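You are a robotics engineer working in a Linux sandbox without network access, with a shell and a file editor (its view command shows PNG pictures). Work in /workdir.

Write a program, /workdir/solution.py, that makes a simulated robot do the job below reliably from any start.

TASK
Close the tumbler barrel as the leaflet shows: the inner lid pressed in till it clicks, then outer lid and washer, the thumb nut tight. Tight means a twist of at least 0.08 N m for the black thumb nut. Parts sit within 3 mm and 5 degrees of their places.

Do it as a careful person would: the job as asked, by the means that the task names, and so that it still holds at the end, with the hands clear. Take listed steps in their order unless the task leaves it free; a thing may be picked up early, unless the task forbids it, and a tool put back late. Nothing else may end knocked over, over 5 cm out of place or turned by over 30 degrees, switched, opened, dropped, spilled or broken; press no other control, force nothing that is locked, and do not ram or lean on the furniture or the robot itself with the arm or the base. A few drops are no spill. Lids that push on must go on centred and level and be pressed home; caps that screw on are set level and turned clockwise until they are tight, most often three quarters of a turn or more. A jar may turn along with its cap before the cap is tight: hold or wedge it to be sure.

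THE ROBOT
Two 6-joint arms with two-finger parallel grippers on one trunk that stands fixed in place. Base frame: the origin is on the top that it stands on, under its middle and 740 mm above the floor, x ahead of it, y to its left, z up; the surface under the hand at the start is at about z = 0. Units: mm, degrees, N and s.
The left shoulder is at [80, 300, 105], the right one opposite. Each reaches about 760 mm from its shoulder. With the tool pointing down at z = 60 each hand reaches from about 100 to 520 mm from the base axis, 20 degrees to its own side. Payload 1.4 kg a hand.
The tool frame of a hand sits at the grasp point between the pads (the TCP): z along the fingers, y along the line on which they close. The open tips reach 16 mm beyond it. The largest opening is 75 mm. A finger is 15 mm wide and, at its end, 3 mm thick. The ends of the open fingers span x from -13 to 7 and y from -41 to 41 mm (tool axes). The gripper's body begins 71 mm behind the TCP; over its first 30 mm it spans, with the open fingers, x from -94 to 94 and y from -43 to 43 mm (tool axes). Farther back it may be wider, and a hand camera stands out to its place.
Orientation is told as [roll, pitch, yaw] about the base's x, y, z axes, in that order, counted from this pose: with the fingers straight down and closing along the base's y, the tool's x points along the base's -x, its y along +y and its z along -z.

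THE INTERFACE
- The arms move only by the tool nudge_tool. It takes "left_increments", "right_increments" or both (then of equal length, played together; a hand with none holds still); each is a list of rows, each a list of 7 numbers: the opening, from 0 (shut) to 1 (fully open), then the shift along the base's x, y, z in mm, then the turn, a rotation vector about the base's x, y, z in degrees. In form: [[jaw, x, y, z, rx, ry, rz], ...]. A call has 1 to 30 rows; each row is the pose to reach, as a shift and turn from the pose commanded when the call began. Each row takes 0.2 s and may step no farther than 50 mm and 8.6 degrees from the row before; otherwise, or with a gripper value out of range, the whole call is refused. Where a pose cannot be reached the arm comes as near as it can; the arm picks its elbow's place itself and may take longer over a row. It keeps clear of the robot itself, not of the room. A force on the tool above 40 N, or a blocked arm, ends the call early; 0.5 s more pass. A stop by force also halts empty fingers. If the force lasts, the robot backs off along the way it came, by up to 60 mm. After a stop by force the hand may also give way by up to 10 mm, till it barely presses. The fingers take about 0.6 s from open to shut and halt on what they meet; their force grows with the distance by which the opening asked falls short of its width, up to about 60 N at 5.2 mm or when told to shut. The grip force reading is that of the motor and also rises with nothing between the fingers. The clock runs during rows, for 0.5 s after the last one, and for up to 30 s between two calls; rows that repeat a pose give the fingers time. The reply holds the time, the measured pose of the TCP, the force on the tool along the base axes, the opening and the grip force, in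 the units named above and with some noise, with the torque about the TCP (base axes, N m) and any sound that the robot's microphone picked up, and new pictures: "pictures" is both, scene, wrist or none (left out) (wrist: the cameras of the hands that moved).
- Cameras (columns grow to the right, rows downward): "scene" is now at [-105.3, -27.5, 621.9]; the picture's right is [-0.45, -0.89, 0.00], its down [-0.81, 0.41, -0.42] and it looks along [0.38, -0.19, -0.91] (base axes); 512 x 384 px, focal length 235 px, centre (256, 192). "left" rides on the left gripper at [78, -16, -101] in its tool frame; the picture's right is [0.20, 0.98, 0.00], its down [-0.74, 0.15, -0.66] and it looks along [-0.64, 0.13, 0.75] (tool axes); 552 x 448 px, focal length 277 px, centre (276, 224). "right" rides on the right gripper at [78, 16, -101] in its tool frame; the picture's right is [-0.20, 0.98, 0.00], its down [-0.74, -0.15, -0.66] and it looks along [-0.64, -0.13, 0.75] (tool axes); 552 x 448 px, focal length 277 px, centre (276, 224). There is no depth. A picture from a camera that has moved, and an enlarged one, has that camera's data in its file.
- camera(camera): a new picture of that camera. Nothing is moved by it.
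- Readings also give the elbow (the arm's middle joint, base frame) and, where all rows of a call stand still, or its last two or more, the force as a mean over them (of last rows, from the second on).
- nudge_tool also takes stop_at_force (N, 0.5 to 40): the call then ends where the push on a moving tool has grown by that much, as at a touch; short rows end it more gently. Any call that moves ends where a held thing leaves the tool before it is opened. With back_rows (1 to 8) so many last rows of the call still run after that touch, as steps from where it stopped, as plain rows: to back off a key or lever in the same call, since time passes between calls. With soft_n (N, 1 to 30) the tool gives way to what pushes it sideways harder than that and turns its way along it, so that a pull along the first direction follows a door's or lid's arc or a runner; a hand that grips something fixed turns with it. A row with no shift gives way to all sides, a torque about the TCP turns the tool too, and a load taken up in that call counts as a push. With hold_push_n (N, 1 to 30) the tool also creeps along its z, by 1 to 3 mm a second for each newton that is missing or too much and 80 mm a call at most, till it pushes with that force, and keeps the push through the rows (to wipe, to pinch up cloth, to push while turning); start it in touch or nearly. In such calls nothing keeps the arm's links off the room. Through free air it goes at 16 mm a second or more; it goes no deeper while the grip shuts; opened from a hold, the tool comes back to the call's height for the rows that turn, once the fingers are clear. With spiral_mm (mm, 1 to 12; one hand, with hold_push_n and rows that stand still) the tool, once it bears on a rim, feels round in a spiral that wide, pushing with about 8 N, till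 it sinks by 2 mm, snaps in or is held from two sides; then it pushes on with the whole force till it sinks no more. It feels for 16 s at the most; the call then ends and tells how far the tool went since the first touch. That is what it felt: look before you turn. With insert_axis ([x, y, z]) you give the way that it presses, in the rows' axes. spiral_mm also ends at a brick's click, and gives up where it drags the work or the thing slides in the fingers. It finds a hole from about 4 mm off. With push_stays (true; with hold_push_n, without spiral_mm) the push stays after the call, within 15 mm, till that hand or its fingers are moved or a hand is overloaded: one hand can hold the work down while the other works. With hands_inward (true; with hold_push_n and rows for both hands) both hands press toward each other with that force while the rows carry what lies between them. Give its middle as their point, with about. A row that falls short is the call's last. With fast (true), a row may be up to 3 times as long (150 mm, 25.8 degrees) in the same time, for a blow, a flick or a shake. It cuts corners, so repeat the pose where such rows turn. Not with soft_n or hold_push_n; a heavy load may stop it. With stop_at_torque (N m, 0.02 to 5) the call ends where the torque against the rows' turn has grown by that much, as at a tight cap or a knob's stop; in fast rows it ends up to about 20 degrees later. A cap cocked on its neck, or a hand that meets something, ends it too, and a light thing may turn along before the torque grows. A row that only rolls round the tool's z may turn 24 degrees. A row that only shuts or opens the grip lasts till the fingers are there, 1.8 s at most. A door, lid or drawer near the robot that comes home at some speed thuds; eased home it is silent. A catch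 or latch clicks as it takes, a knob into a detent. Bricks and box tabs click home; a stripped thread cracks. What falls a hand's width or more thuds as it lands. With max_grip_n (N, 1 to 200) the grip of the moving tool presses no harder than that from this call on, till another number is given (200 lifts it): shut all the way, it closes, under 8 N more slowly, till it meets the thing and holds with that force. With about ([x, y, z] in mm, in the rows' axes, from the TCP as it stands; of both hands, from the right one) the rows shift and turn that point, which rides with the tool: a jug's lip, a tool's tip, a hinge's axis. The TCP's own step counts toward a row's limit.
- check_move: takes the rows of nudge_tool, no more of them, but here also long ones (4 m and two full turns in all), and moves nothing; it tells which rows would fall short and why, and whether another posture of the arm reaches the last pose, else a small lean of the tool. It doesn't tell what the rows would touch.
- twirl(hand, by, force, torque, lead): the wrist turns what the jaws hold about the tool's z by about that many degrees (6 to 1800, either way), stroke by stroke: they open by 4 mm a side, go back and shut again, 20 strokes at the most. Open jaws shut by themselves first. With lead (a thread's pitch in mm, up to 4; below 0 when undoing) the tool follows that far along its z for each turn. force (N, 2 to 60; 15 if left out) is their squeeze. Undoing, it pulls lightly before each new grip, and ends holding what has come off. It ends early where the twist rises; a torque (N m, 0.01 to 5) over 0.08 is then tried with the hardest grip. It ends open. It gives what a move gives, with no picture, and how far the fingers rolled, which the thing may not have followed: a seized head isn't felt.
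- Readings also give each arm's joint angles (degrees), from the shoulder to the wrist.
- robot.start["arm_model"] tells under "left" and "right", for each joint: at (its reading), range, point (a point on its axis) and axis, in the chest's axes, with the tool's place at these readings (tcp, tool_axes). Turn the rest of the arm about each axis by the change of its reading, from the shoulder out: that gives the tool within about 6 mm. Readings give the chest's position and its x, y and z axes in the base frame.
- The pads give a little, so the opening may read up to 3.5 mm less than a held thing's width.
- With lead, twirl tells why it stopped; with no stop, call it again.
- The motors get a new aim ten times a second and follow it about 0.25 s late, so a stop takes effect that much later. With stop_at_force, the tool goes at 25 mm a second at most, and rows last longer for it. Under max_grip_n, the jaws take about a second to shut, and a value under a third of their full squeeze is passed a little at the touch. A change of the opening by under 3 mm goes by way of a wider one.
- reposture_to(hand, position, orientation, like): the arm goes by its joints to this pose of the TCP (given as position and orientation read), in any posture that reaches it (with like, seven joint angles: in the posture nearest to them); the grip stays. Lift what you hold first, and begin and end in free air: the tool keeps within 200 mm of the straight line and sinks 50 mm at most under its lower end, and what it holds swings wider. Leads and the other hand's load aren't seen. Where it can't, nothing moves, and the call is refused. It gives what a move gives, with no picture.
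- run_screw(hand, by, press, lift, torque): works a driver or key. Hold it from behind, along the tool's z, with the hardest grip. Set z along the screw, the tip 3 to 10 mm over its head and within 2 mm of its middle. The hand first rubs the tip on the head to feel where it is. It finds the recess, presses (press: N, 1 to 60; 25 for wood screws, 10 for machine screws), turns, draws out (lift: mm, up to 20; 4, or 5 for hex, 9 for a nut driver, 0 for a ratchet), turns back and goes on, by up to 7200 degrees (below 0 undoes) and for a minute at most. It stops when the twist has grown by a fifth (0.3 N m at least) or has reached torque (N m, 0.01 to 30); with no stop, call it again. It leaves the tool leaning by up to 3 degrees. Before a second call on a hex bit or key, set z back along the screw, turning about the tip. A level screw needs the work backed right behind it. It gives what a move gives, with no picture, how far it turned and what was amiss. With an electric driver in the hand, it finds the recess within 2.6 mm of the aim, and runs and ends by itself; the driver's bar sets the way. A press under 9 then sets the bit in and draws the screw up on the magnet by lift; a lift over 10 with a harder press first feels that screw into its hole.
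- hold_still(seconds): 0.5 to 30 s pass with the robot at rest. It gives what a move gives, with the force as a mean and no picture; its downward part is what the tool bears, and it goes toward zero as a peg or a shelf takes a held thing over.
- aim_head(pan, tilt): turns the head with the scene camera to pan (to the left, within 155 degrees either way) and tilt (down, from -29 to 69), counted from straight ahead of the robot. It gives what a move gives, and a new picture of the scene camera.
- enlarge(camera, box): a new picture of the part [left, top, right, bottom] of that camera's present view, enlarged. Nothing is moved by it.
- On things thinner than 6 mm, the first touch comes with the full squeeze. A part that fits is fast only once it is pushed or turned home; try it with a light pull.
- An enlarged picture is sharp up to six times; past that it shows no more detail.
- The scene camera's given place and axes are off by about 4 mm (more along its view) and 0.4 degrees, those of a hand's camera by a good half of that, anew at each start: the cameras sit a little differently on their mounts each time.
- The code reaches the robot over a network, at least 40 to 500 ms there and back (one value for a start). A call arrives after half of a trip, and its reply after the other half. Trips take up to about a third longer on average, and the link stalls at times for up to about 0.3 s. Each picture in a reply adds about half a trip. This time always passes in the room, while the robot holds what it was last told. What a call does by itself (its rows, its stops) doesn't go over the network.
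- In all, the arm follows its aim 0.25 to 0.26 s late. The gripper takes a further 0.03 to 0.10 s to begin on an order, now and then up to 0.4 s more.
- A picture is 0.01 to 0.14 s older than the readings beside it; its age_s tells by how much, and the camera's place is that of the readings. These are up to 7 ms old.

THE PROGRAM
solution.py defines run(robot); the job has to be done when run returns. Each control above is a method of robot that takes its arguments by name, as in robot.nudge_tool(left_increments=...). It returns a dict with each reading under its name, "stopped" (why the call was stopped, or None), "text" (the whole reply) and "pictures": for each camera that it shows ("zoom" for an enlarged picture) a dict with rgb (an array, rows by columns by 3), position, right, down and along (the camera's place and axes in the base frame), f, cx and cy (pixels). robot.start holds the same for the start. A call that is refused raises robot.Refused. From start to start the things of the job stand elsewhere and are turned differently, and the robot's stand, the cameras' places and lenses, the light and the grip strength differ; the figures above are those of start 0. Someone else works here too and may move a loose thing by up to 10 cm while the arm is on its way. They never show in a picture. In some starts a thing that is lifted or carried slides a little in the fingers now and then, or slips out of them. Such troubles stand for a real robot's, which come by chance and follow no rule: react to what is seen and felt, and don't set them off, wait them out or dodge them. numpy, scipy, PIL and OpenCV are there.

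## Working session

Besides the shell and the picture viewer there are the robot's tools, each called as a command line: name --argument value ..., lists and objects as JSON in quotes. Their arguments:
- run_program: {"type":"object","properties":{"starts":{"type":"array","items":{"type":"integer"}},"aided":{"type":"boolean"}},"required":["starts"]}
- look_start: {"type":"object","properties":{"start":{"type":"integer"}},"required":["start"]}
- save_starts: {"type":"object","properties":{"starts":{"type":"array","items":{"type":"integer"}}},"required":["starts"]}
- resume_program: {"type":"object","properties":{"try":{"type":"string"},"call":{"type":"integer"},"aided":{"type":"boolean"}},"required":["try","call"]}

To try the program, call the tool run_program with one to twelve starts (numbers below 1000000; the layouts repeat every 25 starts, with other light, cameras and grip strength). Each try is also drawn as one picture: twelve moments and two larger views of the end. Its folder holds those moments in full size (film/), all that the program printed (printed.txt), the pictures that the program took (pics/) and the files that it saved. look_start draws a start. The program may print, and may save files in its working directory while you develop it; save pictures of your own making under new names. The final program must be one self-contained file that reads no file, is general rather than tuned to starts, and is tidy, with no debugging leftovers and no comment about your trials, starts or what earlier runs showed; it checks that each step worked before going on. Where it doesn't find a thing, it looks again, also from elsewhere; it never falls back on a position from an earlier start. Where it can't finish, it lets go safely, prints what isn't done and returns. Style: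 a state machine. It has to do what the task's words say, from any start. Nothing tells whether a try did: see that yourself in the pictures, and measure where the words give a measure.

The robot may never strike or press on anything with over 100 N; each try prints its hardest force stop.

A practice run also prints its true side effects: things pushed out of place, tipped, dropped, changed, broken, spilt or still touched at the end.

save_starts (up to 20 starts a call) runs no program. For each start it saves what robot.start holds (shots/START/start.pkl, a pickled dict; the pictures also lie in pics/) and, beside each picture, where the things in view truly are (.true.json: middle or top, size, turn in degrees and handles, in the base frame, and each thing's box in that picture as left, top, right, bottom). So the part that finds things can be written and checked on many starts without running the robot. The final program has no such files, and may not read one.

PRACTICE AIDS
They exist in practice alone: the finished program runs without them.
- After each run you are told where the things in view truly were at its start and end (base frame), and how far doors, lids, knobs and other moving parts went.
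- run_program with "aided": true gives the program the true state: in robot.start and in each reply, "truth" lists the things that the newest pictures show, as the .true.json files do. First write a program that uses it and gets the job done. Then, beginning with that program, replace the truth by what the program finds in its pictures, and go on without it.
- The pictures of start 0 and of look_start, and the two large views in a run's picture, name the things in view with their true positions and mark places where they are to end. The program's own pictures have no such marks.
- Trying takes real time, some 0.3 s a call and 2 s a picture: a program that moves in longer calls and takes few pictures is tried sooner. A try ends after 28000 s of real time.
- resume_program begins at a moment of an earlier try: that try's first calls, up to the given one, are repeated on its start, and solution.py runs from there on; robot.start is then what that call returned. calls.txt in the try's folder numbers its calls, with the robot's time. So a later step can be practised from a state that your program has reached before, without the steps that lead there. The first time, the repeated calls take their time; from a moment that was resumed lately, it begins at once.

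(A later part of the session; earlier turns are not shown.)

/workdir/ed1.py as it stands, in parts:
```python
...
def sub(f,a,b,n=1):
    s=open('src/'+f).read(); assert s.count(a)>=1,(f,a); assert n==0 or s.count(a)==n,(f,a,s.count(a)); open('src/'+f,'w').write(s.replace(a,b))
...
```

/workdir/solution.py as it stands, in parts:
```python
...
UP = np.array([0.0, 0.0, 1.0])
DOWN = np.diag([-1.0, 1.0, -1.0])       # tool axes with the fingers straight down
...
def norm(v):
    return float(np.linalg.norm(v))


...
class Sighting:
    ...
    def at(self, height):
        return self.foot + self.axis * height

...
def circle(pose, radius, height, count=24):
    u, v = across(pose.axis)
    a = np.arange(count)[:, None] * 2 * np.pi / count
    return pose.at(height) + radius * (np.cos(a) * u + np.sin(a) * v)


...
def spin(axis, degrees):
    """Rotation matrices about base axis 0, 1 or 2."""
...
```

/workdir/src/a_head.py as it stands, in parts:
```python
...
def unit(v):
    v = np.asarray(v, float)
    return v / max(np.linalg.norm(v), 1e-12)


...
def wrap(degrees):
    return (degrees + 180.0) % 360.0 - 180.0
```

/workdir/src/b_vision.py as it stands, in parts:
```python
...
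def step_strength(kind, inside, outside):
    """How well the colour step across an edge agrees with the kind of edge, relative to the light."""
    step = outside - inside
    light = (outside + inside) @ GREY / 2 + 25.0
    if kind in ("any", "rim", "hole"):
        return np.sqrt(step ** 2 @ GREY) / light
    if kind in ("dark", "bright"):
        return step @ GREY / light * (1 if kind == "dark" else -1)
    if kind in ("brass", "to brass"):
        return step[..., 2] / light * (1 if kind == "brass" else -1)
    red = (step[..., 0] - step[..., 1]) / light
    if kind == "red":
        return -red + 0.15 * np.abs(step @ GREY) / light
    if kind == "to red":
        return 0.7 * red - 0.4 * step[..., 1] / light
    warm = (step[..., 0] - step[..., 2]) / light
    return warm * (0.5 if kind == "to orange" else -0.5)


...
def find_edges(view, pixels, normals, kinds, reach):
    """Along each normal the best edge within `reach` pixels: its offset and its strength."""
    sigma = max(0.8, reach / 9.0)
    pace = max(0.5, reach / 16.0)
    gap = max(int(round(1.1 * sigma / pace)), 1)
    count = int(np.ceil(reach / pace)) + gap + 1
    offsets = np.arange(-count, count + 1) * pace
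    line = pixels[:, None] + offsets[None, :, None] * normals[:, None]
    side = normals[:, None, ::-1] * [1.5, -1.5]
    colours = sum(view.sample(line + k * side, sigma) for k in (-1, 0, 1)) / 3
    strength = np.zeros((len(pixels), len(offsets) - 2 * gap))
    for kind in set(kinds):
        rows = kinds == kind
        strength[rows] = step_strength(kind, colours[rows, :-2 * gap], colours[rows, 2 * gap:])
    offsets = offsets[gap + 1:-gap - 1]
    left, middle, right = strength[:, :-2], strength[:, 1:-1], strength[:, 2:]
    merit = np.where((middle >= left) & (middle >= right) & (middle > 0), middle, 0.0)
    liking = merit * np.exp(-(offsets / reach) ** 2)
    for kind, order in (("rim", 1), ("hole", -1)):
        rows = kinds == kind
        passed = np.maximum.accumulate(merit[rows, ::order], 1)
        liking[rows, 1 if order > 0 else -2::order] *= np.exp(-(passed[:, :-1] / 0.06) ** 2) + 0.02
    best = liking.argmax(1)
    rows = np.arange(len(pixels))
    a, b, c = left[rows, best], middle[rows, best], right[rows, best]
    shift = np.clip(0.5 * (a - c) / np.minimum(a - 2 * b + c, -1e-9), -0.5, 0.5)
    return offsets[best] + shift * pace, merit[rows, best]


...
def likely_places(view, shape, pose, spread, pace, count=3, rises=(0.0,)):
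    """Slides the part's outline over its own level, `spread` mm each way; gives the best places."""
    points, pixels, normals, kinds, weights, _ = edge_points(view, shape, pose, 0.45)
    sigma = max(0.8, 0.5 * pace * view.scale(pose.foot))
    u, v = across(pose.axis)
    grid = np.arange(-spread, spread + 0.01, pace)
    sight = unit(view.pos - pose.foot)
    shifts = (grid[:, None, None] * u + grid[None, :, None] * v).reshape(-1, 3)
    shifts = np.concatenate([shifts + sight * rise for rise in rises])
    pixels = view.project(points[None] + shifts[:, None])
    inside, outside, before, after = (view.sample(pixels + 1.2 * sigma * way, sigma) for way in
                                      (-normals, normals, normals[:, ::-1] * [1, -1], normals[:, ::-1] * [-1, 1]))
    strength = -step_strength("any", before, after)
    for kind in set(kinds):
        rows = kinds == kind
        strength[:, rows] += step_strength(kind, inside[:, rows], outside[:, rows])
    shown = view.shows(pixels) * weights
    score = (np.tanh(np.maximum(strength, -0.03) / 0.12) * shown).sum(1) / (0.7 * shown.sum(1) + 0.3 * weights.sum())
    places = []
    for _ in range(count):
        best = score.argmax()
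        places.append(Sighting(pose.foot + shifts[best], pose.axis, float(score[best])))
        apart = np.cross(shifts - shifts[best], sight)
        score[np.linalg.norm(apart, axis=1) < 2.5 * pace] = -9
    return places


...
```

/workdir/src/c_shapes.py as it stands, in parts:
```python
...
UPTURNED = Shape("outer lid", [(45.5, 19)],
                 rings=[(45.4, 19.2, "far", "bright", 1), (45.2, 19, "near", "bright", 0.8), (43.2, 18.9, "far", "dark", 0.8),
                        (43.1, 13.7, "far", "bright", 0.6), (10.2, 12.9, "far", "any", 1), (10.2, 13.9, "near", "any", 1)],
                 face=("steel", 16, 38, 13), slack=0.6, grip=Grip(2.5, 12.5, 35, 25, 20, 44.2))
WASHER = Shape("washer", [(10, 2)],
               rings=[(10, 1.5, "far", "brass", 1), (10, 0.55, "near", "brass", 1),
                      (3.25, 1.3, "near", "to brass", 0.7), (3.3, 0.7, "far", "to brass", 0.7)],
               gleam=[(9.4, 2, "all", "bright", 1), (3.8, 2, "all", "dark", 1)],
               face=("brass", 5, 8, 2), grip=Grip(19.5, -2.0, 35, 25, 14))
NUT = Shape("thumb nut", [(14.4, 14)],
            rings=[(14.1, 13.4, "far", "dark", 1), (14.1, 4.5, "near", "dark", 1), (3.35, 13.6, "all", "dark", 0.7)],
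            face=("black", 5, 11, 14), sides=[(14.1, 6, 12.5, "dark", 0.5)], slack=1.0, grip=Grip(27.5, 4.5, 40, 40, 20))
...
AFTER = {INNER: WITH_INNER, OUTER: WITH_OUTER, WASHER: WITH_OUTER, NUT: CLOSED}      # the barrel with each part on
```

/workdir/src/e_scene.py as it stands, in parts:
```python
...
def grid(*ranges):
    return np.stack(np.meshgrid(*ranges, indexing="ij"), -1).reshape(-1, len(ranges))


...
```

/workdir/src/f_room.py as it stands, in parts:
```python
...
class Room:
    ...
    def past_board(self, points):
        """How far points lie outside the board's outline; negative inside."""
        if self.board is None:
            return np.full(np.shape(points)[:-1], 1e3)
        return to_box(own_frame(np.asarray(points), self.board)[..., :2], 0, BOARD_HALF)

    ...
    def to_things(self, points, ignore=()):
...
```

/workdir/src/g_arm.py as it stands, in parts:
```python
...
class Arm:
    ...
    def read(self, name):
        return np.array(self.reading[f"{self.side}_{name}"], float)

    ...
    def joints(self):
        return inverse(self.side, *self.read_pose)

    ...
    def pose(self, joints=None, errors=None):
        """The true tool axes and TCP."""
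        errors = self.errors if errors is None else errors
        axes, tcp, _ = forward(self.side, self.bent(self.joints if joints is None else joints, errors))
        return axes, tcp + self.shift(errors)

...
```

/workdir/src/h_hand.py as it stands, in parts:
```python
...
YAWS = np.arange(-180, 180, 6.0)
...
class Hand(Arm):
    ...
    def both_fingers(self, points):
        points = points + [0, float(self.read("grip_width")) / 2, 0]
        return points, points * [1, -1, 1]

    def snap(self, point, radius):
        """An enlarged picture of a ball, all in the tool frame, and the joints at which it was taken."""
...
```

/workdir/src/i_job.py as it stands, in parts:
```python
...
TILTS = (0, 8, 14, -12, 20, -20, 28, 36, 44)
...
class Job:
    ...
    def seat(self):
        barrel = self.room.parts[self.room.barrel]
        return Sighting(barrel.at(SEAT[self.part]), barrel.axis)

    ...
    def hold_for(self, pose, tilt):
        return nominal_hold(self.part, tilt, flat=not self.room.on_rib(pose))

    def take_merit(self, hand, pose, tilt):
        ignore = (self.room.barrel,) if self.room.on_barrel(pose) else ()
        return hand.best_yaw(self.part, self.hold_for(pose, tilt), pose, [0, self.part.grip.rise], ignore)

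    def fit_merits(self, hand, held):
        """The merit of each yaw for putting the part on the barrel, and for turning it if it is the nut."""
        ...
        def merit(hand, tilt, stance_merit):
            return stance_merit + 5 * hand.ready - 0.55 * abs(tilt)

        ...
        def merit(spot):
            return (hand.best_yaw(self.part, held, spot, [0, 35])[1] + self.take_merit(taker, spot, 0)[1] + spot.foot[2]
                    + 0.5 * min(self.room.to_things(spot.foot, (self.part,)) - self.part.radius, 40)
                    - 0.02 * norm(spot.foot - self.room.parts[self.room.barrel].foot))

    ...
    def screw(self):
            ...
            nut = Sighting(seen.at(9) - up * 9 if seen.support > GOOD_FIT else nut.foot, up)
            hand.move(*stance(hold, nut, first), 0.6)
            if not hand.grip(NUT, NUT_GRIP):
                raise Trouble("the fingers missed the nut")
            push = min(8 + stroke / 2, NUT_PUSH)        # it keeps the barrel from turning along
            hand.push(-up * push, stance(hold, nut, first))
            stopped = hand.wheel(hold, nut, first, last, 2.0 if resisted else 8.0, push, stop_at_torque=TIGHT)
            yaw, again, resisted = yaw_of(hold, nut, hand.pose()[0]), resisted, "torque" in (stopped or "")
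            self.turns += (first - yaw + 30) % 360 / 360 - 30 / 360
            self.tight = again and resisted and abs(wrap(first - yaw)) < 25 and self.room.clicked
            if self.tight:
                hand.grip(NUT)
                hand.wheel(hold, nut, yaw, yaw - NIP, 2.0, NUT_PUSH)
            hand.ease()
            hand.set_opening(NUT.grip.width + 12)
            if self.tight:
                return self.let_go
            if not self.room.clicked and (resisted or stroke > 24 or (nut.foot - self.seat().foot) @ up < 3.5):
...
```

```bash
cd /workdir && cp -r src src_old6 && cat ed1.py && cat > e10.py <<'EOF'
from ed1 import sub
sub('src/b_vision.py', 'if kind in ("any", "rim", "hole"):', 'if kind in ("any", "rim"):')
sub('src/b_vision.py', '''    for kind, order in (("rim", 1), ("hole", -1)):
        rows = kinds == kind
        passed = np.maximum.accumulate(merit[rows, ::order], 1)
        liking[rows, 1 if order > 0 else -2::order] *= np.exp(-(passed[:, :-1] / 0.06) ** 2) + 0.02
''', '''    rims = kinds == "rim"                       # a rim is the first edge from inside
    passed = np.maximum.accumulate(merit[rims], 1)
    liking[rims, 1:] *= np.exp(-(passed[:, :-1] / 0.06) ** 2) + 0.02
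''')
sub('src/b_vision.py', '''    grid = np.arange(-spread, spread + 0.01, pace)
    sight = unit(view.pos - pose.foot)
    shifts = (grid[:, None, None] * u + grid[None, :, None] * v).reshape(-1, 3)
''', '''    steps = np.arange(-spread, spread + 0.01, pace)
    sight = unit(view.pos - pose.foot)
    shifts = (steps[:, None, None] * u + steps[None, :, None] * v).reshape(-1, 3)
''')
sub('src/i_job.py', '''            self.turns += (first - yaw + 30) % 360 / 360 - 30 / 360
''', '''            self.turns += (wrap(first - yaw - 150) + 150) / 360
''')
EOF
python3 e10.py; grep -n '"hole"' src/*.py; awk 'length>120{print FILENAME":"FNR": "length}' src/*.py; python3 - <<'EOF'
w=lambda d:(d+180.0)%360-180
for d in (-20,0,10,170,185,-175,320):
    print(d,(d+30)%360/360-30/360,(w(d-150)+150)/360)
EOF
```

```text
import re
def sub(f,a,b,n=1):
    s=open('src/'+f).read(); assert s.count(a)>=1,(f,a); assert n==0 or s.count(a)==n,(f,a,s.count(a)); open('src/'+f,'w').write(s.replace(a,b))
def between(f,a,b,new):
    s=open('src/'+f).read(); i=s.index(a); j=s.index(b,i) if b else len(s); open('src/'+f,'w').write(s[:i]+new+s[j:])
src/b_vision.py:86:    if kind in ("any", "rim", "hole"):
src/b_vision.py:195:    for kind, order in (("rim", 1), ("hole", -1)):
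src/c_shapes.py:17: 126
src/c_shapes.py:18: 123
src/c_shapes.py:27: 121
src/f_room.py:159: 122
src/g_arm.py:41: 123
src/g_arm.py:79: 127
src/g_arm.py:98: 122
src/g_arm.py:103: 121
src/g_arm.py:159: 121
src/h_hand.py:55: 121
src/h_hand.py:102: 123
src/h_hand.py:127: 121
src/h_hand.py:177: 121
src/h_hand.py:238: 128
src/i_job.py:95: 124
src/i_job.py:165: 124
src/i_job.py:212: 128
src/i_job.py:213: 131
src/i_job.py:215: 133
src/i_job.py:306: 124
src/i_job.py:324: 126
src/i_job.py:340: 122
-20 -0.05555555555555555 -0.05555555555555555
0 0.0 0.0
10 0.027777777777777776 0.027777777777777776
170 0.47222222222222227 0.4722222222222222
185 0.5138888888888888 0.5138888888888888
-175 0.5138888888888888 0.5138888888888888
320 0.8888888888888888 0.8888888888888888Traceback (most recent call last):
  File "/workdir/e10.py", line 2, in <module>
    sub('src/b_vision.py', 'if kind in ("any", "rim", "hole"):', 'if kind in ("any", "rim"):')
    ~~~^^^^^^^^^^^^^^^^^^^^^^^^^^^^^^^^^^^^^^^^^^^^^^^^^^^^^^^^^^^^^^^^^^^^^^^^^^^^^^^^^^^^^^^
  File "/workdir/ed1.py", line 3, in sub
    s=open('src/'+f).read(); assert s.count(a)>=1,(f,a); assert n==0 or s.count(a)==n,(f,a,s.count(a)); open('src/'+f,'w').write(s.replace(a,b))
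      ~~~~^^^^^^^^^^
FileNotFoundError: [Errno 2] No such file or directory: 'src/src/b_vision.py'
```

```bash
cd /workdir && sed -i "s#'src/#'#g" e10.py && python3 e10.py; grep -n '"hole"' src/*.py; awk 'length>120{print FILENAME":"FNR": "$0}' src/*.py
```

```text
src/c_shapes.py:17:                  rings=[(45.4, 19.2, "far", "bright", 1), (45.2, 19, "near", "bright", 0.8), (43.2, 18.9, "far", "dark", 0.8),
src/c_shapes.py:18:                         (43.1, 13.7, "far", "bright", 0.6), (10.2, 12.9, "far", "any", 1), (10.2, 13.9, "near", "any", 1)],
src/c_shapes.py:27:             face=("black", 5, 11, 14), sides=[(14.1, 6, 12.5, "dark", 0.5)], slack=1.0, grip=Grip(27.5, 4.5, 40, 40, 20))
src/f_room.py:159:         free = (np.abs(self.past_board(spots)) > shape.radius + 8) & (self.to_things(spots, (shape,)) > shape.radius + 18)
src/g_arm.py:41:         return Rotation.from_euler("xyz", self.read("orientation"), degrees=True).as_matrix() @ DOWN, self.read("position")
src/g_arm.py:79:             hand = np.vstack([hand, np.column_stack([circle(held, shape.radius - 5, shape.shoulder / 2, 8), np.full(8, 7.0)])])
src/g_arm.py:98:         """How much too near the hand is to the pole, or to a pose that the robot has refused, for many sets of joints."""
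src/g_arm.py:103:         apart = [np.linalg.norm(tcp - barred[1] + (axes - barred[0]) @ [-70, 0, -70], axis=-1) for barred in self.barred]
src/g_arm.py:159:             if np.linalg.norm(np.diff(tcp, axis=0), axis=1).max() <= pace and np.linalg.norm(turns, axis=1).max() <= 7.5:
src/h_hand.py:55:         points, ahead, outside = (np.vstack(self.both_fingers(points + 0.01 * way)) for way in (0, end - begin, outward))
src/h_hand.py:102:         view, joints = self.snap(local.at(shape.shoulder * 0.6), np.hypot(shape.radius, shape.shoulder * 0.4) + spread + 2)
src/h_hand.py:127:                 pose = Sighting(pose.at(1) - UP + line * (guess.foot[2] + 1 - pose.at(1)[2]) / line[2], UP, pose.support)
src/h_hand.py:177:         axes = (spin(2, chance.uniform(-180, 180, count)) @ spin(1, chance.uniform(-40, 8, count) * chance.random(count))
src/h_hand.py:238:         tips = np.vstack([(FINGER[:8] + [0, y / 2, 0]) * [1, side, 1] for side in (1, -1) for y in (opening, shape.grip.width)])
src/i_job.py:95:                 view.block(np.concatenate([circle(room.parts[shape], r + 2, z) for r, top in shape.bulk for z in (0, top)]))
src/i_job.py:165:             seen = max((hand.find(form, barrel, 15) for form in (room.barrel, AFTER[shape])), key=lambda pose: pose.support)
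src/i_job.py:212:         takes = {(hand, tilt): merit(hand, tilt, self.take_merit(hand, pose, tilt)[1]) for hand in self.hands for tilt in TILTS}
src/i_job.py:213:         fits = {(hand, tilt): merit(hand, tilt, 0 if shape is UPTURNED else self.fit_merits(hand, self.hold_for(pose, tilt)).max())
src/i_job.py:215:         direct, taker, fitter = max(fits, key=lambda way: takes[way] + fits[way]), max(takes, key=takes.get), max(fits, key=fits.get)
src/i_job.py:306:             return np.min([hand.rate_stances(UPTURNED, on_edge(drawn), spot, YAWS, [-18, 15]) for drawn in (0, 50, 100)], 0)
src/i_job.py:324:         arc = width * (np.outer(np.sin(leans), back) + np.outer(np.cos(leans) - 0.15 * leans, UP))      # pressing ever harder
src/i_job.py:340:             shy = np.cross(axes[:, 1], seat.axis) * (12 if shape in (WASHER, NUT) else 0)      # to leave the stud in view
```

```bash
cd /workdir && ./mk.sh && cp solution.py /tmp/before.py && cat > e11.py <<'EOF'
from ed1 import sub
sub('c_shapes.py','''(45.2, 19, "near", "bright", 0.8), (43.2, 18.9, "far", "dark", 0.8),
                        (43.1, 13.7, "far", "bright", 0.6), (10.2, 12.9, "far", "any", 1), (10.2, 13.9, "near", "any", 1)],''',
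'''(45.2, 19, "near", "bright", 0.8),
                        (43.2, 18.9, "far", "dark", 0.8), (43.1, 13.7, "far", "bright", 0.6),
                        (10.2, 12.9, "far", "any", 1), (10.2, 13.9, "near", "any", 1)],''')
sub('c_shapes.py','''sides=[(14.1, 6, 12.5, "dark", 0.5)], slack=1.0, grip=''','''sides=[(14.1, 6, 12.5, "dark", 0.5)], slack=1.0,
            grip=''')
sub('f_room.py','''free = (np.abs(self.past_board(spots)) > shape.radius + 8) & (self.to_things(spots, (shape,)) > shape.radius + 18)''',
'''free = ((np.abs(self.past_board(spots)) > shape.radius + 8)
                & (self.to_things(spots, (shape,)) > shape.radius + 18))''')
sub('g_arm.py','''return Rotation.from_euler("xyz", self.read("orientation"), degrees=True).as_matrix() @ DOWN, self.read("position")''',
'''return (Rotation.from_euler("xyz", self.read("orientation"), degrees=True).as_matrix() @ DOWN,
                self.read("position"))''')
sub('g_arm.py','''hand = np.vstack([hand, np.column_stack([circle(held, shape.radius - 5, shape.shoulder / 2, 8), np.full(8, 7.0)])])''',
'''hand = np.vstack([hand, np.column_stack([circle(held, shape.radius - 5, shape.shoulder / 2, 8),
                                                     np.full(8, 7.0)])])''')
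sub('g_arm.py','''"""How much too near the hand is to the pole, or to a pose that the robot has refused, for many sets of joints."""''',
'''"""How much too near the hand is to the pole, or to a pose that the robot has refused."""''')
sub('g_arm.py','''@ [-70, 0, -70], axis=-1) for barred in self.barred]''','''@ [-70, 0, -70], axis=-1)
                 for barred in self.barred]''')
sub('g_arm.py','''if np.linalg.norm(np.diff(tcp, axis=0), axis=1).max() <= pace and np.linalg.norm(turns, axis=1).max() <= 7.5:''',
'''if (np.linalg.norm(np.diff(tcp, axis=0), axis=1).max() <= pace
                    and np.linalg.norm(turns, axis=1).max() <= 7.5):''')
sub('h_hand.py','''(np.vstack(self.both_fingers(points + 0.01 * way)) for way in (0, end - begin, outward))''',
'''(np.vstack(self.both_fingers(points + 0.01 * way))
                                  for way in (0, end - begin, outward))''')
sub('h_hand.py','''self.snap(local.at(shape.shoulder * 0.6), np.hypot(shape.radius, shape.shoulder * 0.4) + spread + 2)''',
'''self.snap(local.at(shape.shoulder * 0.6),
                                 np.hypot(shape.radius, shape.shoulder * 0.4) + spread + 2)''')
sub('h_hand.py','''/ line[2], UP, pose.support)''','''/ line[2],
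                                UP, pose.support)''')
sub('h_hand.py','''axes = (spin(2, chance.uniform(-180, 180, count)) @ spin(1, chance.uniform(-40, 8, count) * chance.random(count))
''','''axes = (spin(2, chance.uniform(-180, 180, count))
                @ spin(1, chance.uniform(-40, 8, count) * chance.random(count))
''')
sub('h_hand.py','''* [1, side, 1] for side in (1, -1) for y in (opening, shape.grip.width)])''','''* [1, side, 1]
                          for side in (1, -1) for y in (opening, shape.grip.width)])''')
sub('i_job.py','''circle(room.parts[shape], r + 2, z) for r, top in shape.bulk for z in (0, top)]))''','''circle(room.parts[shape], r + 2, z)
                                           for r, top in shape.bulk for z in (0, top)]))''')
sub('i_job.py','''for form in (room.barrel, AFTER[shape])), key=lambda pose: pose.support)''','''for form in (room.barrel, AFTER[shape])),
                       key=lambda pose: pose.support)''')
sub('i_job.py','''self.take_merit(hand, pose, tilt)[1]) for hand in self.hands for tilt in TILTS}''','''self.take_merit(hand, pose, tilt)[1])
                 for hand in self.hands for tilt in TILTS}''')
sub('i_job.py','''merit(hand, tilt, 0 if shape is UPTURNED else self.fit_merits(hand, self.hold_for(pose, tilt)).max())''',
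'''merit(hand, tilt, 0 if shape is UPTURNED else
                                    self.fit_merits(hand, self.hold_for(pose, tilt)).max())''')
sub('i_job.py','''direct, taker, fitter = max(fits, key=lambda way: takes[way] + fits[way]), max(takes, key=takes.get), max(fits, key=fits.get)''',
'''direct = max(fits, key=lambda way: takes[way] + fits[way])
        taker, fitter = max(takes, key=takes.get), max(fits, key=fits.get)''')
sub('i_job.py','''spot, YAWS, [-18, 15]) for drawn in (0, 50, 100)], 0)''','''spot, YAWS, [-18, 15])
                           for drawn in (0, 50, 100)], 0)''')
sub('i_job.py','''        arc = width * (np.outer(np.sin(leans), back) + np.outer(np.cos(leans) - 0.15 * leans, UP))      # pressing ever harder
''','''        # The arc falls below the rim's own, so that the fingers press ever harder.
        arc = width * (np.outer(np.sin(leans), back) + np.outer(np.cos(leans) - 0.15 * leans, UP))
''')
sub('i_job.py','''            shy = np.cross(axes[:, 1], seat.axis) * (12 if shape in (WASHER, NUT) else 0)      # to leave the stud in view
''','''            shy = np.cross(axes[:, 1], seat.axis) * (12 if shape in (WASHER, NUT) else 0)   # leaves the stud in view
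''')
EOF
python3 e11.py && ./mk.sh && awk 'length>120{print FILENAME":"FNR": "$0}' solution.py; python3 - <<'EOF'
import ast,difflib
a=ast.unparse(ast.parse(open('/tmp/before.py').read())).splitlines()
b=ast.unparse(ast.parse(open('/workdir/solution.py').read())).splitlines()
print('\n'.join(difflib.unified_diff(a,b,lineterm='',n=0)))
EOF
python3 -c "import solution"; python3 -m pyflakes solution.py 2>&1 | head; grep -n "truth\|open(\|imwrite\|pickle" solution.py
```

```text
--- 
+++ 
@@ -756 +756 @@
-        """How much too near the hand is to the pole, or to a pose that the robot has refused, for many sets of joints."""
+        """How much too near the hand is to the pole, or to a pose that the robot has refused."""
@@ -1432 +1432,2 @@
-        direct, taker, fitter = (max(fits, key=lambda way: takes[way] + fits[way]), max(takes, key=takes.get), max(fits, key=fits.get))
+        direct = max(fits, key=lambda way: takes[way] + fits[way])
+        taker, fitter = (max(takes, key=takes.get), max(fits, key=fits.get))
python3.13: No module named pyflakes
```

run_program --starts '[200,201,202,203,204,205,206,207,208,209,210,211]' --aided false

```text
start 200: the program ran to its end; ended at 565 s after 362 calls; force stops 0; side effects: none; picture: runs/032_start200/film.png
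truly, at the start (base frame, mm): tumbler barrel middle [117.0, -50.0, 40.0], turned -1.0 degrees; outer lid middle [349.0, -360.0, 19.0], turned 153.0 degrees; brass washer middle [236.0, -280.0, 18.0], turned 141.0 degrees; inner lid middle [265.0, -209.0, 31.0], turned -158.0 degrees; black thumb nut middle [30.0, -148.0, 7.0], turned 144.0 degrees; lid board middle [309.0, -268.0, 9.0], turned -39.0 degrees; tumbler barrel leaflet middle [418.0, 5.0, 133.0], turned -55.0 degrees; purple display cloth middle [769.0, -435.0, 16.0], its own corners [[742.0, -444.0, 1.0], [823.0, -519.0, 1.0], [773.0, -512.0, 3.0], [800.0, -359.0, 1.0]], 31% lying open; yellow dusting cloth middle [654.0, -635.0, 21.0], its own corners [[682.0, -577.0, 1.0], [717.0, -674.0, 1.0], [644.0, -680.0, 1.0], [579.0, -561.0, 1.0]], 22% lying open
truly, at the end (base frame, mm): tumbler barrel middle [117.0, -49.0, 40.0], turned 3.0 degrees; outer lid middle [116.0, -50.0, 84.0], turned -118.0 degrees; inner lid middle [117.0, -49.0, 90.0], turned -111.0 degrees; black thumb nut middle [117.0, -49.0, 102.0], turned 51.0 degrees; lid board middle [309.0, -268.0, 9.0], turned -39.0 degrees; tumbler barrel leaflet middle [418.0, 5.0, 133.0], turned -55.0 degrees
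The barrel is closed.

start 201: the program ran to its end; ended at 852 s after 478 calls; force stops 0; side effects: none; picture: runs/032_start201/film.png
truly, at the start (base frame, mm): tumbler barrel middle [220.0, 138.0, 40.0], turned -124.0 degrees; outer lid middle [232.0, -212.0, 17.0], turned -116.0 degrees; brass washer middle [114.0, -48.0, 18.0], turned 95.0 degrees; inner lid middle [205.0, 1.0, 31.0], turned 79.0 degrees; black thumb nut middle [63.0, 130.0, 7.0], turned -62.0 degrees; purple display cloth middle [386.0, -551.0, 16.0], its own corners [[361.0, -538.0, 1.0], [365.0, -649.0, 1.0], [334.0, -608.0, 3.0], [462.0, -519.0, 1.0]], 31% lying open; tumbler barrel leaflet middle [440.0, 52.0, 133.0], turned -95.0 degrees; lid board middle [173.0, -93.0, 9.0], turned -85.0 degrees; yellow dusting cloth middle [163.0, -612.0, 21.0], its own corners [[224.0, -591.0, 1.0], [181.0, -683.0, 1.0], [125.0, -636.0, 1.0], [163.0, -506.0, 1.0]], 22% lying open
truly, at the end (base frame, mm): tumbler barrel middle [220.0, 138.0, 40.0], turned -124.0 degrees; outer lid middle [220.0, 138.0, 84.0], turned -49.0 degrees; brass washer middle [219.0, 138.0, 94.0], turned 27.0 degrees; inner lid middle [220.0, 138.0, 90.0], turned 98.0 degrees; black thumb nut middle [160.0, 105.0, 7.0], turned -62.0 degrees; purple display cloth middle [386.0, -551.0, 16.0], its own corners [[361.0, -538.0, 1.0], [365.0, -649.0, 1.0], [334.0, -608.0, 3.0], [462.0, -519.0, 1.0]], 31% lying open; tumbler barrel leaflet middle [440.0, 52.0, 133.0], turned -95.0 degrees; lid board middle [173.0, -93.0, 9.0], turned -85.0 degrees; yellow dusting cloth middle [163.0, -612.0, 21.0], its own corners [[225.0, -591.0, 1.0], [181.0, -683.0, 1.0], [125.0, -636.0, 1.0], [163.0, -506.0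, 1.0]], 22% lying open
Trouble: the thumb nut is not where it was
Trouble: the thumb nut is not where it was
Trouble: the thumb nut is not where it was
Trouble: the thumb nut is nowhere to be seen
Trouble: the thumb nut is not where it was
Trouble: the thumb nut is not where it was
Trouble: the thumb nut is nowhere to be seen
Trouble: the thumb nut is not where it was
Trouble: the thumb nut is not where it was
Trouble: the thumb nut is not where it was
Not done: the thumb nut tightened

start 202: the program ran to its end; ended at 647 s after 324 calls; force stops 0; side effects: none; picture: runs/032_start202/film.png
truly, at the start (base frame, mm): tumbler barrel middle [117.0, -57.0, 40.0], turned 60.0 degrees; outer lid middle [406.0, -384.0, 16.0], turned 84.0 degrees; inner lid middle [306.0, -167.0, 31.0], turned -117.0 degrees; lid board middle [321.0, -279.0, 9.0], turned -43.0 degrees; tumbler barrel leaflet middle [372.0, 7.0, 133.0], turned -43.0 degrees; purple display cloth middle [769.0, -435.0, 16.0], its own corners [[742.0, -444.0, 1.0], [823.0, -519.0, 1.0], [773.0, -512.0, 3.0], [800.0, -359.0, 1.0]], 31% lying open; yellow dusting cloth middle [654.0, -635.0, 21.0], its own corners [[682.0, -577.0, 1.0], [717.0, -674.0, 1.0], [644.0, -680.0, 1.0], [579.0, -561.0, 1.0]], 22% lying open
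truly, at the end (base frame, mm): tumbler barrel middle [115.0, -59.0, 40.0], turned 59.0 degrees; outer lid middle [115.0, -59.0, 84.0], turned 172.0 degrees; inner lid middle [115.0, -59.0, 90.0], turned -86.0 degrees; black thumb nut middle [115.0, -59.0, 102.0], turned -113.0 degrees; lid board middle [321.0, -279.0, 9.0], turned -43.0 degrees; tumbler barrel leaflet middle [372.0, 7.0, 133.0], turned -43.0 degrees
The barrel is closed.

start 203: the program ran to its end; ended at 605 s after 366 calls; force stops 0; side effects: none; picture: runs/032_start203/film.png
truly, at the start (base frame, mm): tumbler barrel middle [126.0, -47.0, 40.0], turned -113.0 degrees; outer lid middle [297.0, -297.0, 19.0], turned -64.0 degrees; inner lid middle [284.0, -166.0, 31.0], turned 135.0 degrees; black thumb nut middle [432.0, -414.0, 7.0], turned -79.0 degrees; lid board middle [300.0, -266.0, 9.0], turned -57.0 degrees; tumbler barrel leaflet middle [386.0, 11.0, 133.0], turned -51.0 degrees; purple display cloth middle [769.0, -435.0, 16.0], its own corners [[742.0, -444.0, 1.0], [823.0, -519.0, 1.0], [773.0, -512.0, 3.0], [800.0, -359.0, 1.0]], 31% lying open; yellow dusting cloth middle [654.0, -635.0, 21.0], its own corners [[682.0, -577.0, 1.0], [717.0, -674.0, 1.0], [644.0, -680.0, 1.0], [579.0, -561.0, 1.0]], 22% lying open
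truly, at the end (base frame, mm): tumbler barrel middle [124.0, -49.0, 40.0], turned -115.0 degrees; outer lid middle [124.0, -48.0, 84.0], turned 10.0 degrees; inner lid middle [124.0, -49.0, 90.0], turned -177.0 degrees; black thumb nut middle [124.0, -49.0, 102.0], turned 16.0 degrees; lid board middle [300.0, -266.0, 9.0], turned -57.0 degrees; tumbler barrel leaflet middle [386.0, 11.0, 133.0], turned -51.0 degrees
The barrel is closed.

start 204: the program ran to its end; ended at 612 s after 397 calls; force stops 0; side effects: none; picture: runs/032_start204/film.png
truly, at the start (base frame, mm): tumbler barrel middle [175.0, 212.0, 40.0], turned 153.0 degrees; outer lid middle [234.0, -195.0, 19.0], turned -74.0 degrees; brass washer middle [117.0, -52.0, 18.0], turned 99.0 degrees; inner lid middle [242.0, -51.0, 31.0], turned -43.0 degrees; black thumb nut middle [281.0, 93.0, 7.0], turned -145.0 degrees; purple display cloth middle [386.0, -501.0, 16.0], its own corners [[361.0, -488.0, 1.0], [365.0, -599.0, 1.0], [334.0, -558.0, 3.0], [462.0, -469.0, 1.0]], 31% lying open; tumbler barrel leaflet middle [436.0, 63.0, 133.0], turned -89.0 degrees; lid board middle [179.0, -93.0, 9.0], turned -81.0 degrees; yellow dusting cloth middle [163.0, -562.0, 21.0], its own corners [[224.0, -541.0, 1.0], [181.0, -633.0, 1.0], [125.0, -586.0, 1.0], [163.0, -456.0, 1.0]], 22% lying open
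truly, at the end (base frame, mm): tumbler barrel middle [172.0, 209.0, 40.0], turned 152.0 degrees; outer lid middle [172.0, 209.0, 84.0], turned -108.0 degrees; inner lid middle [172.0, 209.0, 90.0], turned -97.0 degrees; black thumb nut middle [172.0, 209.0, 102.0], turned -116.0 degrees; purple display cloth middle [386.0, -501.0, 16.0], its own corners [[361.0, -488.0, 1.0], [365.0, -599.0, 1.0], [334.0, -558.0, 3.0], [462.0, -469.0, 1.0]], 31% lying open; yellow dusting cloth middle [163.0, -562.0, 21.0], its own corners [[224.0, -541.0, 1.0], [181.0, -633.0, 1.0], [125.0, -586.0, 1.0], [163.0, -456.0, 1.0]], 22% lying open; tumbler barrel leaflet middle [436.0, 63.0, 133.0], turned -89.0 degrees; lid board middle [179.0, -93.0, 9.0], turned -81.0 degrees
The barrel is closed.

start 205: the program ran to its end; ended at 568 s after 342 calls; force stops 0; side effects: none; picture: runs/032_start205/film.png
truly, at the start (base frame, mm): tumbler barrel middle [111.0, -68.0, 40.0], turned 107.0 degrees; outer lid middle [411.0, -350.0, 16.0], turned -63.0 degrees; brass washer middle [213.0, -302.0, 18.0], turned 143.0 degrees; inner lid middle [224.0, -148.0, 28.0], turned 53.0 degrees; black thumb nut middle [335.0, -160.0, 7.0], turned -123.0 degrees; lid board middle [286.0, -289.0, 9.0], turned -37.0 degrees; tumbler barrel leaflet middle [394.0, 9.0, 133.0], turned -47.0 degrees; purple display cloth middle [769.0, -435.0, 16.0], its own corners [[742.0, -444.0, 1.0], [823.0, -519.0, 1.0], [773.0, -512.0, 3.0], [800.0, -359.0, 1.0]], 31% lying open; yellow dusting cloth middle [654.0, -635.0, 21.0], its own corners [[682.0, -577.0, 1.0], [717.0, -674.0, 1.0], [644.0, -680.0, 1.0], [579.0, -561.0, 1.0]], 22% lying open
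truly, at the end (base frame, mm): tumbler barrel middle [110.0, -68.0, 40.0], turned 106.0 degrees; outer lid middle [110.0, -69.0, 84.0], turned 27.0 degrees; inner lid middle [110.0, -68.0, 90.0], turned 77.0 degrees; black thumb nut middle [110.0, -68.0, 102.0], turned 29.0 degrees; lid board middle [286.0, -289.0, 9.0], turned -37.0 degrees; tumbler barrel leaflet middle [394.0, 9.0, 133.0], turned -47.0 degrees
The barrel is closed.

start 206: the program ran to its end; ended at 594 s after 380 calls; force stops 0; side effects: none; picture: runs/032_start206/film.png
truly, at the start (base frame, mm): tumbler barrel middle [132.0, -68.0, 40.0], turned -169.0 degrees; outer lid middle [358.0, -413.0, 18.0], turned -137.0 degrees; inner lid middle [320.0, -273.0, 31.0], turned 64.0 degrees; black thumb nut middle [434.0, -340.0, 16.0], turned -113.0 degrees; lid board middle [309.0, -303.0, 9.0], turned -53.0 degrees; tumbler barrel leaflet middle [395.0, 17.0, 133.0], turned -41.0 degrees; purple display cloth middle [769.0, -435.0, 16.0], its own corners [[742.0, -444.0, 1.0], [823.0, -519.0, 1.0], [773.0, -512.0, 3.0], [800.0, -359.0, 1.0]], 31% lying open; yellow dusting cloth middle [654.0, -635.0, 21.0], its own corners [[682.0, -577.0, 1.0], [717.0, -674.0, 1.0], [644.0, -680.0, 1.0], [579.0, -561.0, 1.0]], 22% lying open
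truly, at the end (base frame, mm): tumbler barrel middle [131.0, -71.0, 40.0], turned -170.0 degrees; outer lid middle [131.0, -70.0, 84.0], turned -40.0 degrees; inner lid middle [131.0, -71.0, 90.0], turned 131.0 degrees; black thumb nut middle [131.0, -71.0, 102.0], turned -39.0 degrees; lid board middle [309.0, -303.0, 9.0], turned -53.0 degrees; tumbler barrel leaflet middle [395.0, 17.0, 133.0], turned -41.0 degrees
The barrel is closed.

start 207: the program ran to its end; ended at 694 s after 442 calls; force stops 0; side effects: none; picture: runs/032_start207/film.png
truly, at the start (base frame, mm): tumbler barrel middle [94.0, -95.0, 40.0], turned 123.0 degrees; outer lid middle [403.0, -283.0, 19.0], turned 126.0 degrees; brass washer middle [238.0, -314.0, 18.0], turned 140.0 degrees; inner lid middle [318.0, -208.0, 31.0], turned 134.0 degrees; black thumb nut middle [232.0, -163.0, 7.0], turned 27.0 degrees; lid board middle [311.0, -304.0, 9.0], turned -40.0 degrees; tumbler barrel leaflet middle [368.0, 21.0, 133.0], turned -45.0 degrees; purple display cloth middle [769.0, -435.0, 16.0], its own corners [[742.0, -444.0, 1.0], [823.0, -519.0, 1.0], [773.0, -512.0, 3.0], [800.0, -359.0, 1.0]], 31% lying open; yellow dusting cloth middle [654.0, -635.0, 21.0], its own corners [[682.0, -577.0, 1.0], [717.0, -674.0, 1.0], [644.0, -680.0, 1.0], [579.0, -561.0, 1.0]], 22% lying open
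truly, at the end (base frame, mm): tumbler barrel middle [94.0, -97.0, 40.0], turned 124.0 degrees; outer lid middle [94.0, -97.0, 84.0], turned 156.0 degrees; inner lid middle [94.0, -97.0, 90.0], turned 154.0 degrees; black thumb nut middle [94.0, -97.0, 102.0], turned 53.0 degrees; lid board middle [311.0, -304.0, 9.0], turned -40.0 degrees; tumbler barrel leaflet middle [368.0, 21.0, 133.0], turned -45.0 degrees
The barrel is closed.

start 208: the program ran to its end; ended at 1102 s after 829 calls; force stops 0; side effects: none; picture: runs/032_start208/film.png
truly, at the start (base frame, mm): tumbler barrel middle [82.0, -66.0, 40.0], turned -133.0 degrees; outer lid middle [413.0, -309.0, 19.0], turned -37.0 degrees; inner lid middle [298.0, -161.0, 31.0], turned 144.0 degrees; black thumb nut middle [368.0, -385.0, 16.0], turned 152.0 degrees; lid board middle [329.0, -296.0, 9.0], turned -38.0 degrees; tumbler barrel leaflet middle [403.0, 14.0, 133.0], turned -38.0 degrees; purple display cloth middle [769.0, -435.0, 16.0], its own corners [[742.0, -444.0, 1.0], [823.0, -519.0, 1.0], [773.0, -512.0, 3.0], [800.0, -359.0, 1.0]], 31% lying open; yellow dusting cloth middle [654.0, -635.0, 21.0], its own corners [[682.0, -577.0, 1.0], [717.0, -674.0, 1.0], [644.0, -680.0, 1.0], [579.0, -561.0, 1.0]], 22% lying open
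truly, at the end (base frame, mm): tumbler barrel middle [80.0, -70.0, 40.0], turned -133.0 degrees; outer lid middle [80.0, -70.0, 84.0], turned -7.0 degrees; inner lid middle [80.0, -70.0, 90.0], turned 137.0 degrees; black thumb nut middle [80.0, -70.0, 102.0], turned -161.0 degrees; lid board middle [329.0, -296.0, 9.0], turned -38.0 degrees; tumbler barrel leaflet middle [403.0, 14.0, 133.0], turned -38.0 degrees
Trouble: the barrel is not where it was
The barrel is closed.

start 209: the program ran to its end; ended at 561 s after 338 calls; force stops 0; side effects: none; picture: runs/032_start209/film.png
truly, at the start (base frame, mm): tumbler barrel middle [183.0, -90.0, 40.0], turned 154.0 degrees; outer lid middle [326.0, -329.0, 19.0], turned -129.0 degrees; inner lid middle [320.0, -169.0, 31.0], turned 133.0 degrees; black thumb nut middle [304.0, -431.0, 16.0], turned -79.0 degrees; lid board middle [306.0, -295.0, 9.0], turned -46.0 degrees; tumbler barrel leaflet middle [370.0, 7.0, 133.0], turned -48.0 degrees; purple display cloth middle [769.0, -435.0, 16.0], its own corners [[742.0, -444.0, 1.0], [823.0, -519.0, 1.0], [773.0, -512.0, 3.0], [800.0, -359.0, 1.0]], 31% lying open; yellow dusting cloth middle [654.0, -635.0, 21.0], its own corners [[682.0, -577.0, 1.0], [717.0, -674.0, 1.0], [644.0, -680.0, 1.0], [579.0, -561.0, 1.0]], 22% lying open
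truly, at the end (base frame, mm): tumbler barrel middle [185.0, -89.0, 40.0], turned 160.0 degrees; outer lid middle [185.0, -89.0, 84.0], turned -55.0 degrees; inner lid middle [185.0, -89.0, 90.0], turned -146.0 degrees; black thumb nut middle [185.0, -89.0, 102.0], turned 8.0 degrees; lid board middle [306.0, -295.0, 9.0], turned -46.0 degrees; tumbler barrel leaflet middle [370.0, 7.0, 133.0], turned -48.0 degrees
The barrel is closed.

start 210: the program ran to its end; ended at 695 s after 385 calls; force stops 0; side effects: none; picture: runs/032_start210/film.png
truly, at the start (base frame, mm): tumbler barrel middle [107.0, -76.0, 40.0], turned -89.0 degrees; outer lid middle [463.0, -418.0, 15.0], turned -129.0 degrees; inner lid middle [308.0, -236.0, 31.0], turned -67.0 degrees; lid board middle [309.0, -369.0, 9.0], turned -49.0 degrees; tumbler barrel leaflet middle [368.0, -50.0, 133.0], turned -42.0 degrees; purple display cloth middle [769.0, -505.0, 16.0], its own corners [[742.0, -515.0, 1.0], [823.0, -590.0, 1.0], [773.0, -582.0, 3.0], [800.0, -430.0, 1.0]], 31% lying open
truly, at the end (base frame, mm): tumbler barrel middle [106.0, -78.0, 40.0], turned -89.0 degrees; outer lid middle [106.0, -78.0, 84.0], turned -31.0 degrees; inner lid middle [106.0, -78.0, 90.0], turned -5.0 degrees; black thumb nut middle [106.0, -78.0, 102.0], turned 101.0 degrees; lid board middle [309.0, -369.0, 9.0], turned -49.0 degrees; tumbler barrel leaflet middle [368.0, -50.0, 133.0], turned -42.0 degrees
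The barrel is closed.

start 211: the program ran to its end; ended at 676 s after 460 calls; force stops 0; side effects: none; picture: runs/032_start211/film.png
truly, at the start (base frame, mm): tumbler barrel middle [124.0, -107.0, 40.0], turned -42.0 degrees; outer lid middle [405.0, -278.0, 19.0], turned -41.0 degrees; inner lid middle [257.0, -188.0, 31.0], turned 141.0 degrees; black thumb nut middle [335.0, -387.0, 16.0], turned 20.0 degrees; lid board middle [311.0, -310.0, 9.0], turned -30.0 degrees; tumbler barrel leaflet middle [400.0, 14.0, 133.0], turned -42.0 degrees; purple display cloth middle [769.0, -435.0, 16.0], its own corners [[742.0, -444.0, 1.0], [823.0, -519.0, 1.0], [773.0, -512.0, 3.0], [800.0, -359.0, 1.0]], 31% lying open; yellow dusting cloth middle [654.0, -635.0, 21.0], its own corners [[682.0, -577.0, 1.0], [717.0, -674.0, 1.0], [644.0, -680.0, 1.0], [579.0, -561.0, 1.0]], 22% lying open
truly, at the end (base frame, mm): tumbler barrel middle [126.0, -109.0, 40.0], turned -41.0 degrees; outer lid middle [126.0, -109.0, 84.0], turned 31.0 degrees; inner lid middle [126.0, -109.0, 90.0], turned 177.0 degrees; black thumb nut middle [126.0, -109.0, 102.0], turned 104.0 degrees; lid board middle [310.0, -309.0, 9.0], turned -30.0 degrees; tumbler barrel leaflet middle [400.0, 14.0, 133.0], turned -42.0 degrees
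Trouble: the inner lid cannot be brought to the barrel
Trouble: the outer lid cannot be brought to the barrel
Trouble: the outer lid is not where it was
Trouble: the washer cannot be brought to the barrel
Trouble: the thumb nut cannot be brought to the barrel
The barrel is closed.
```

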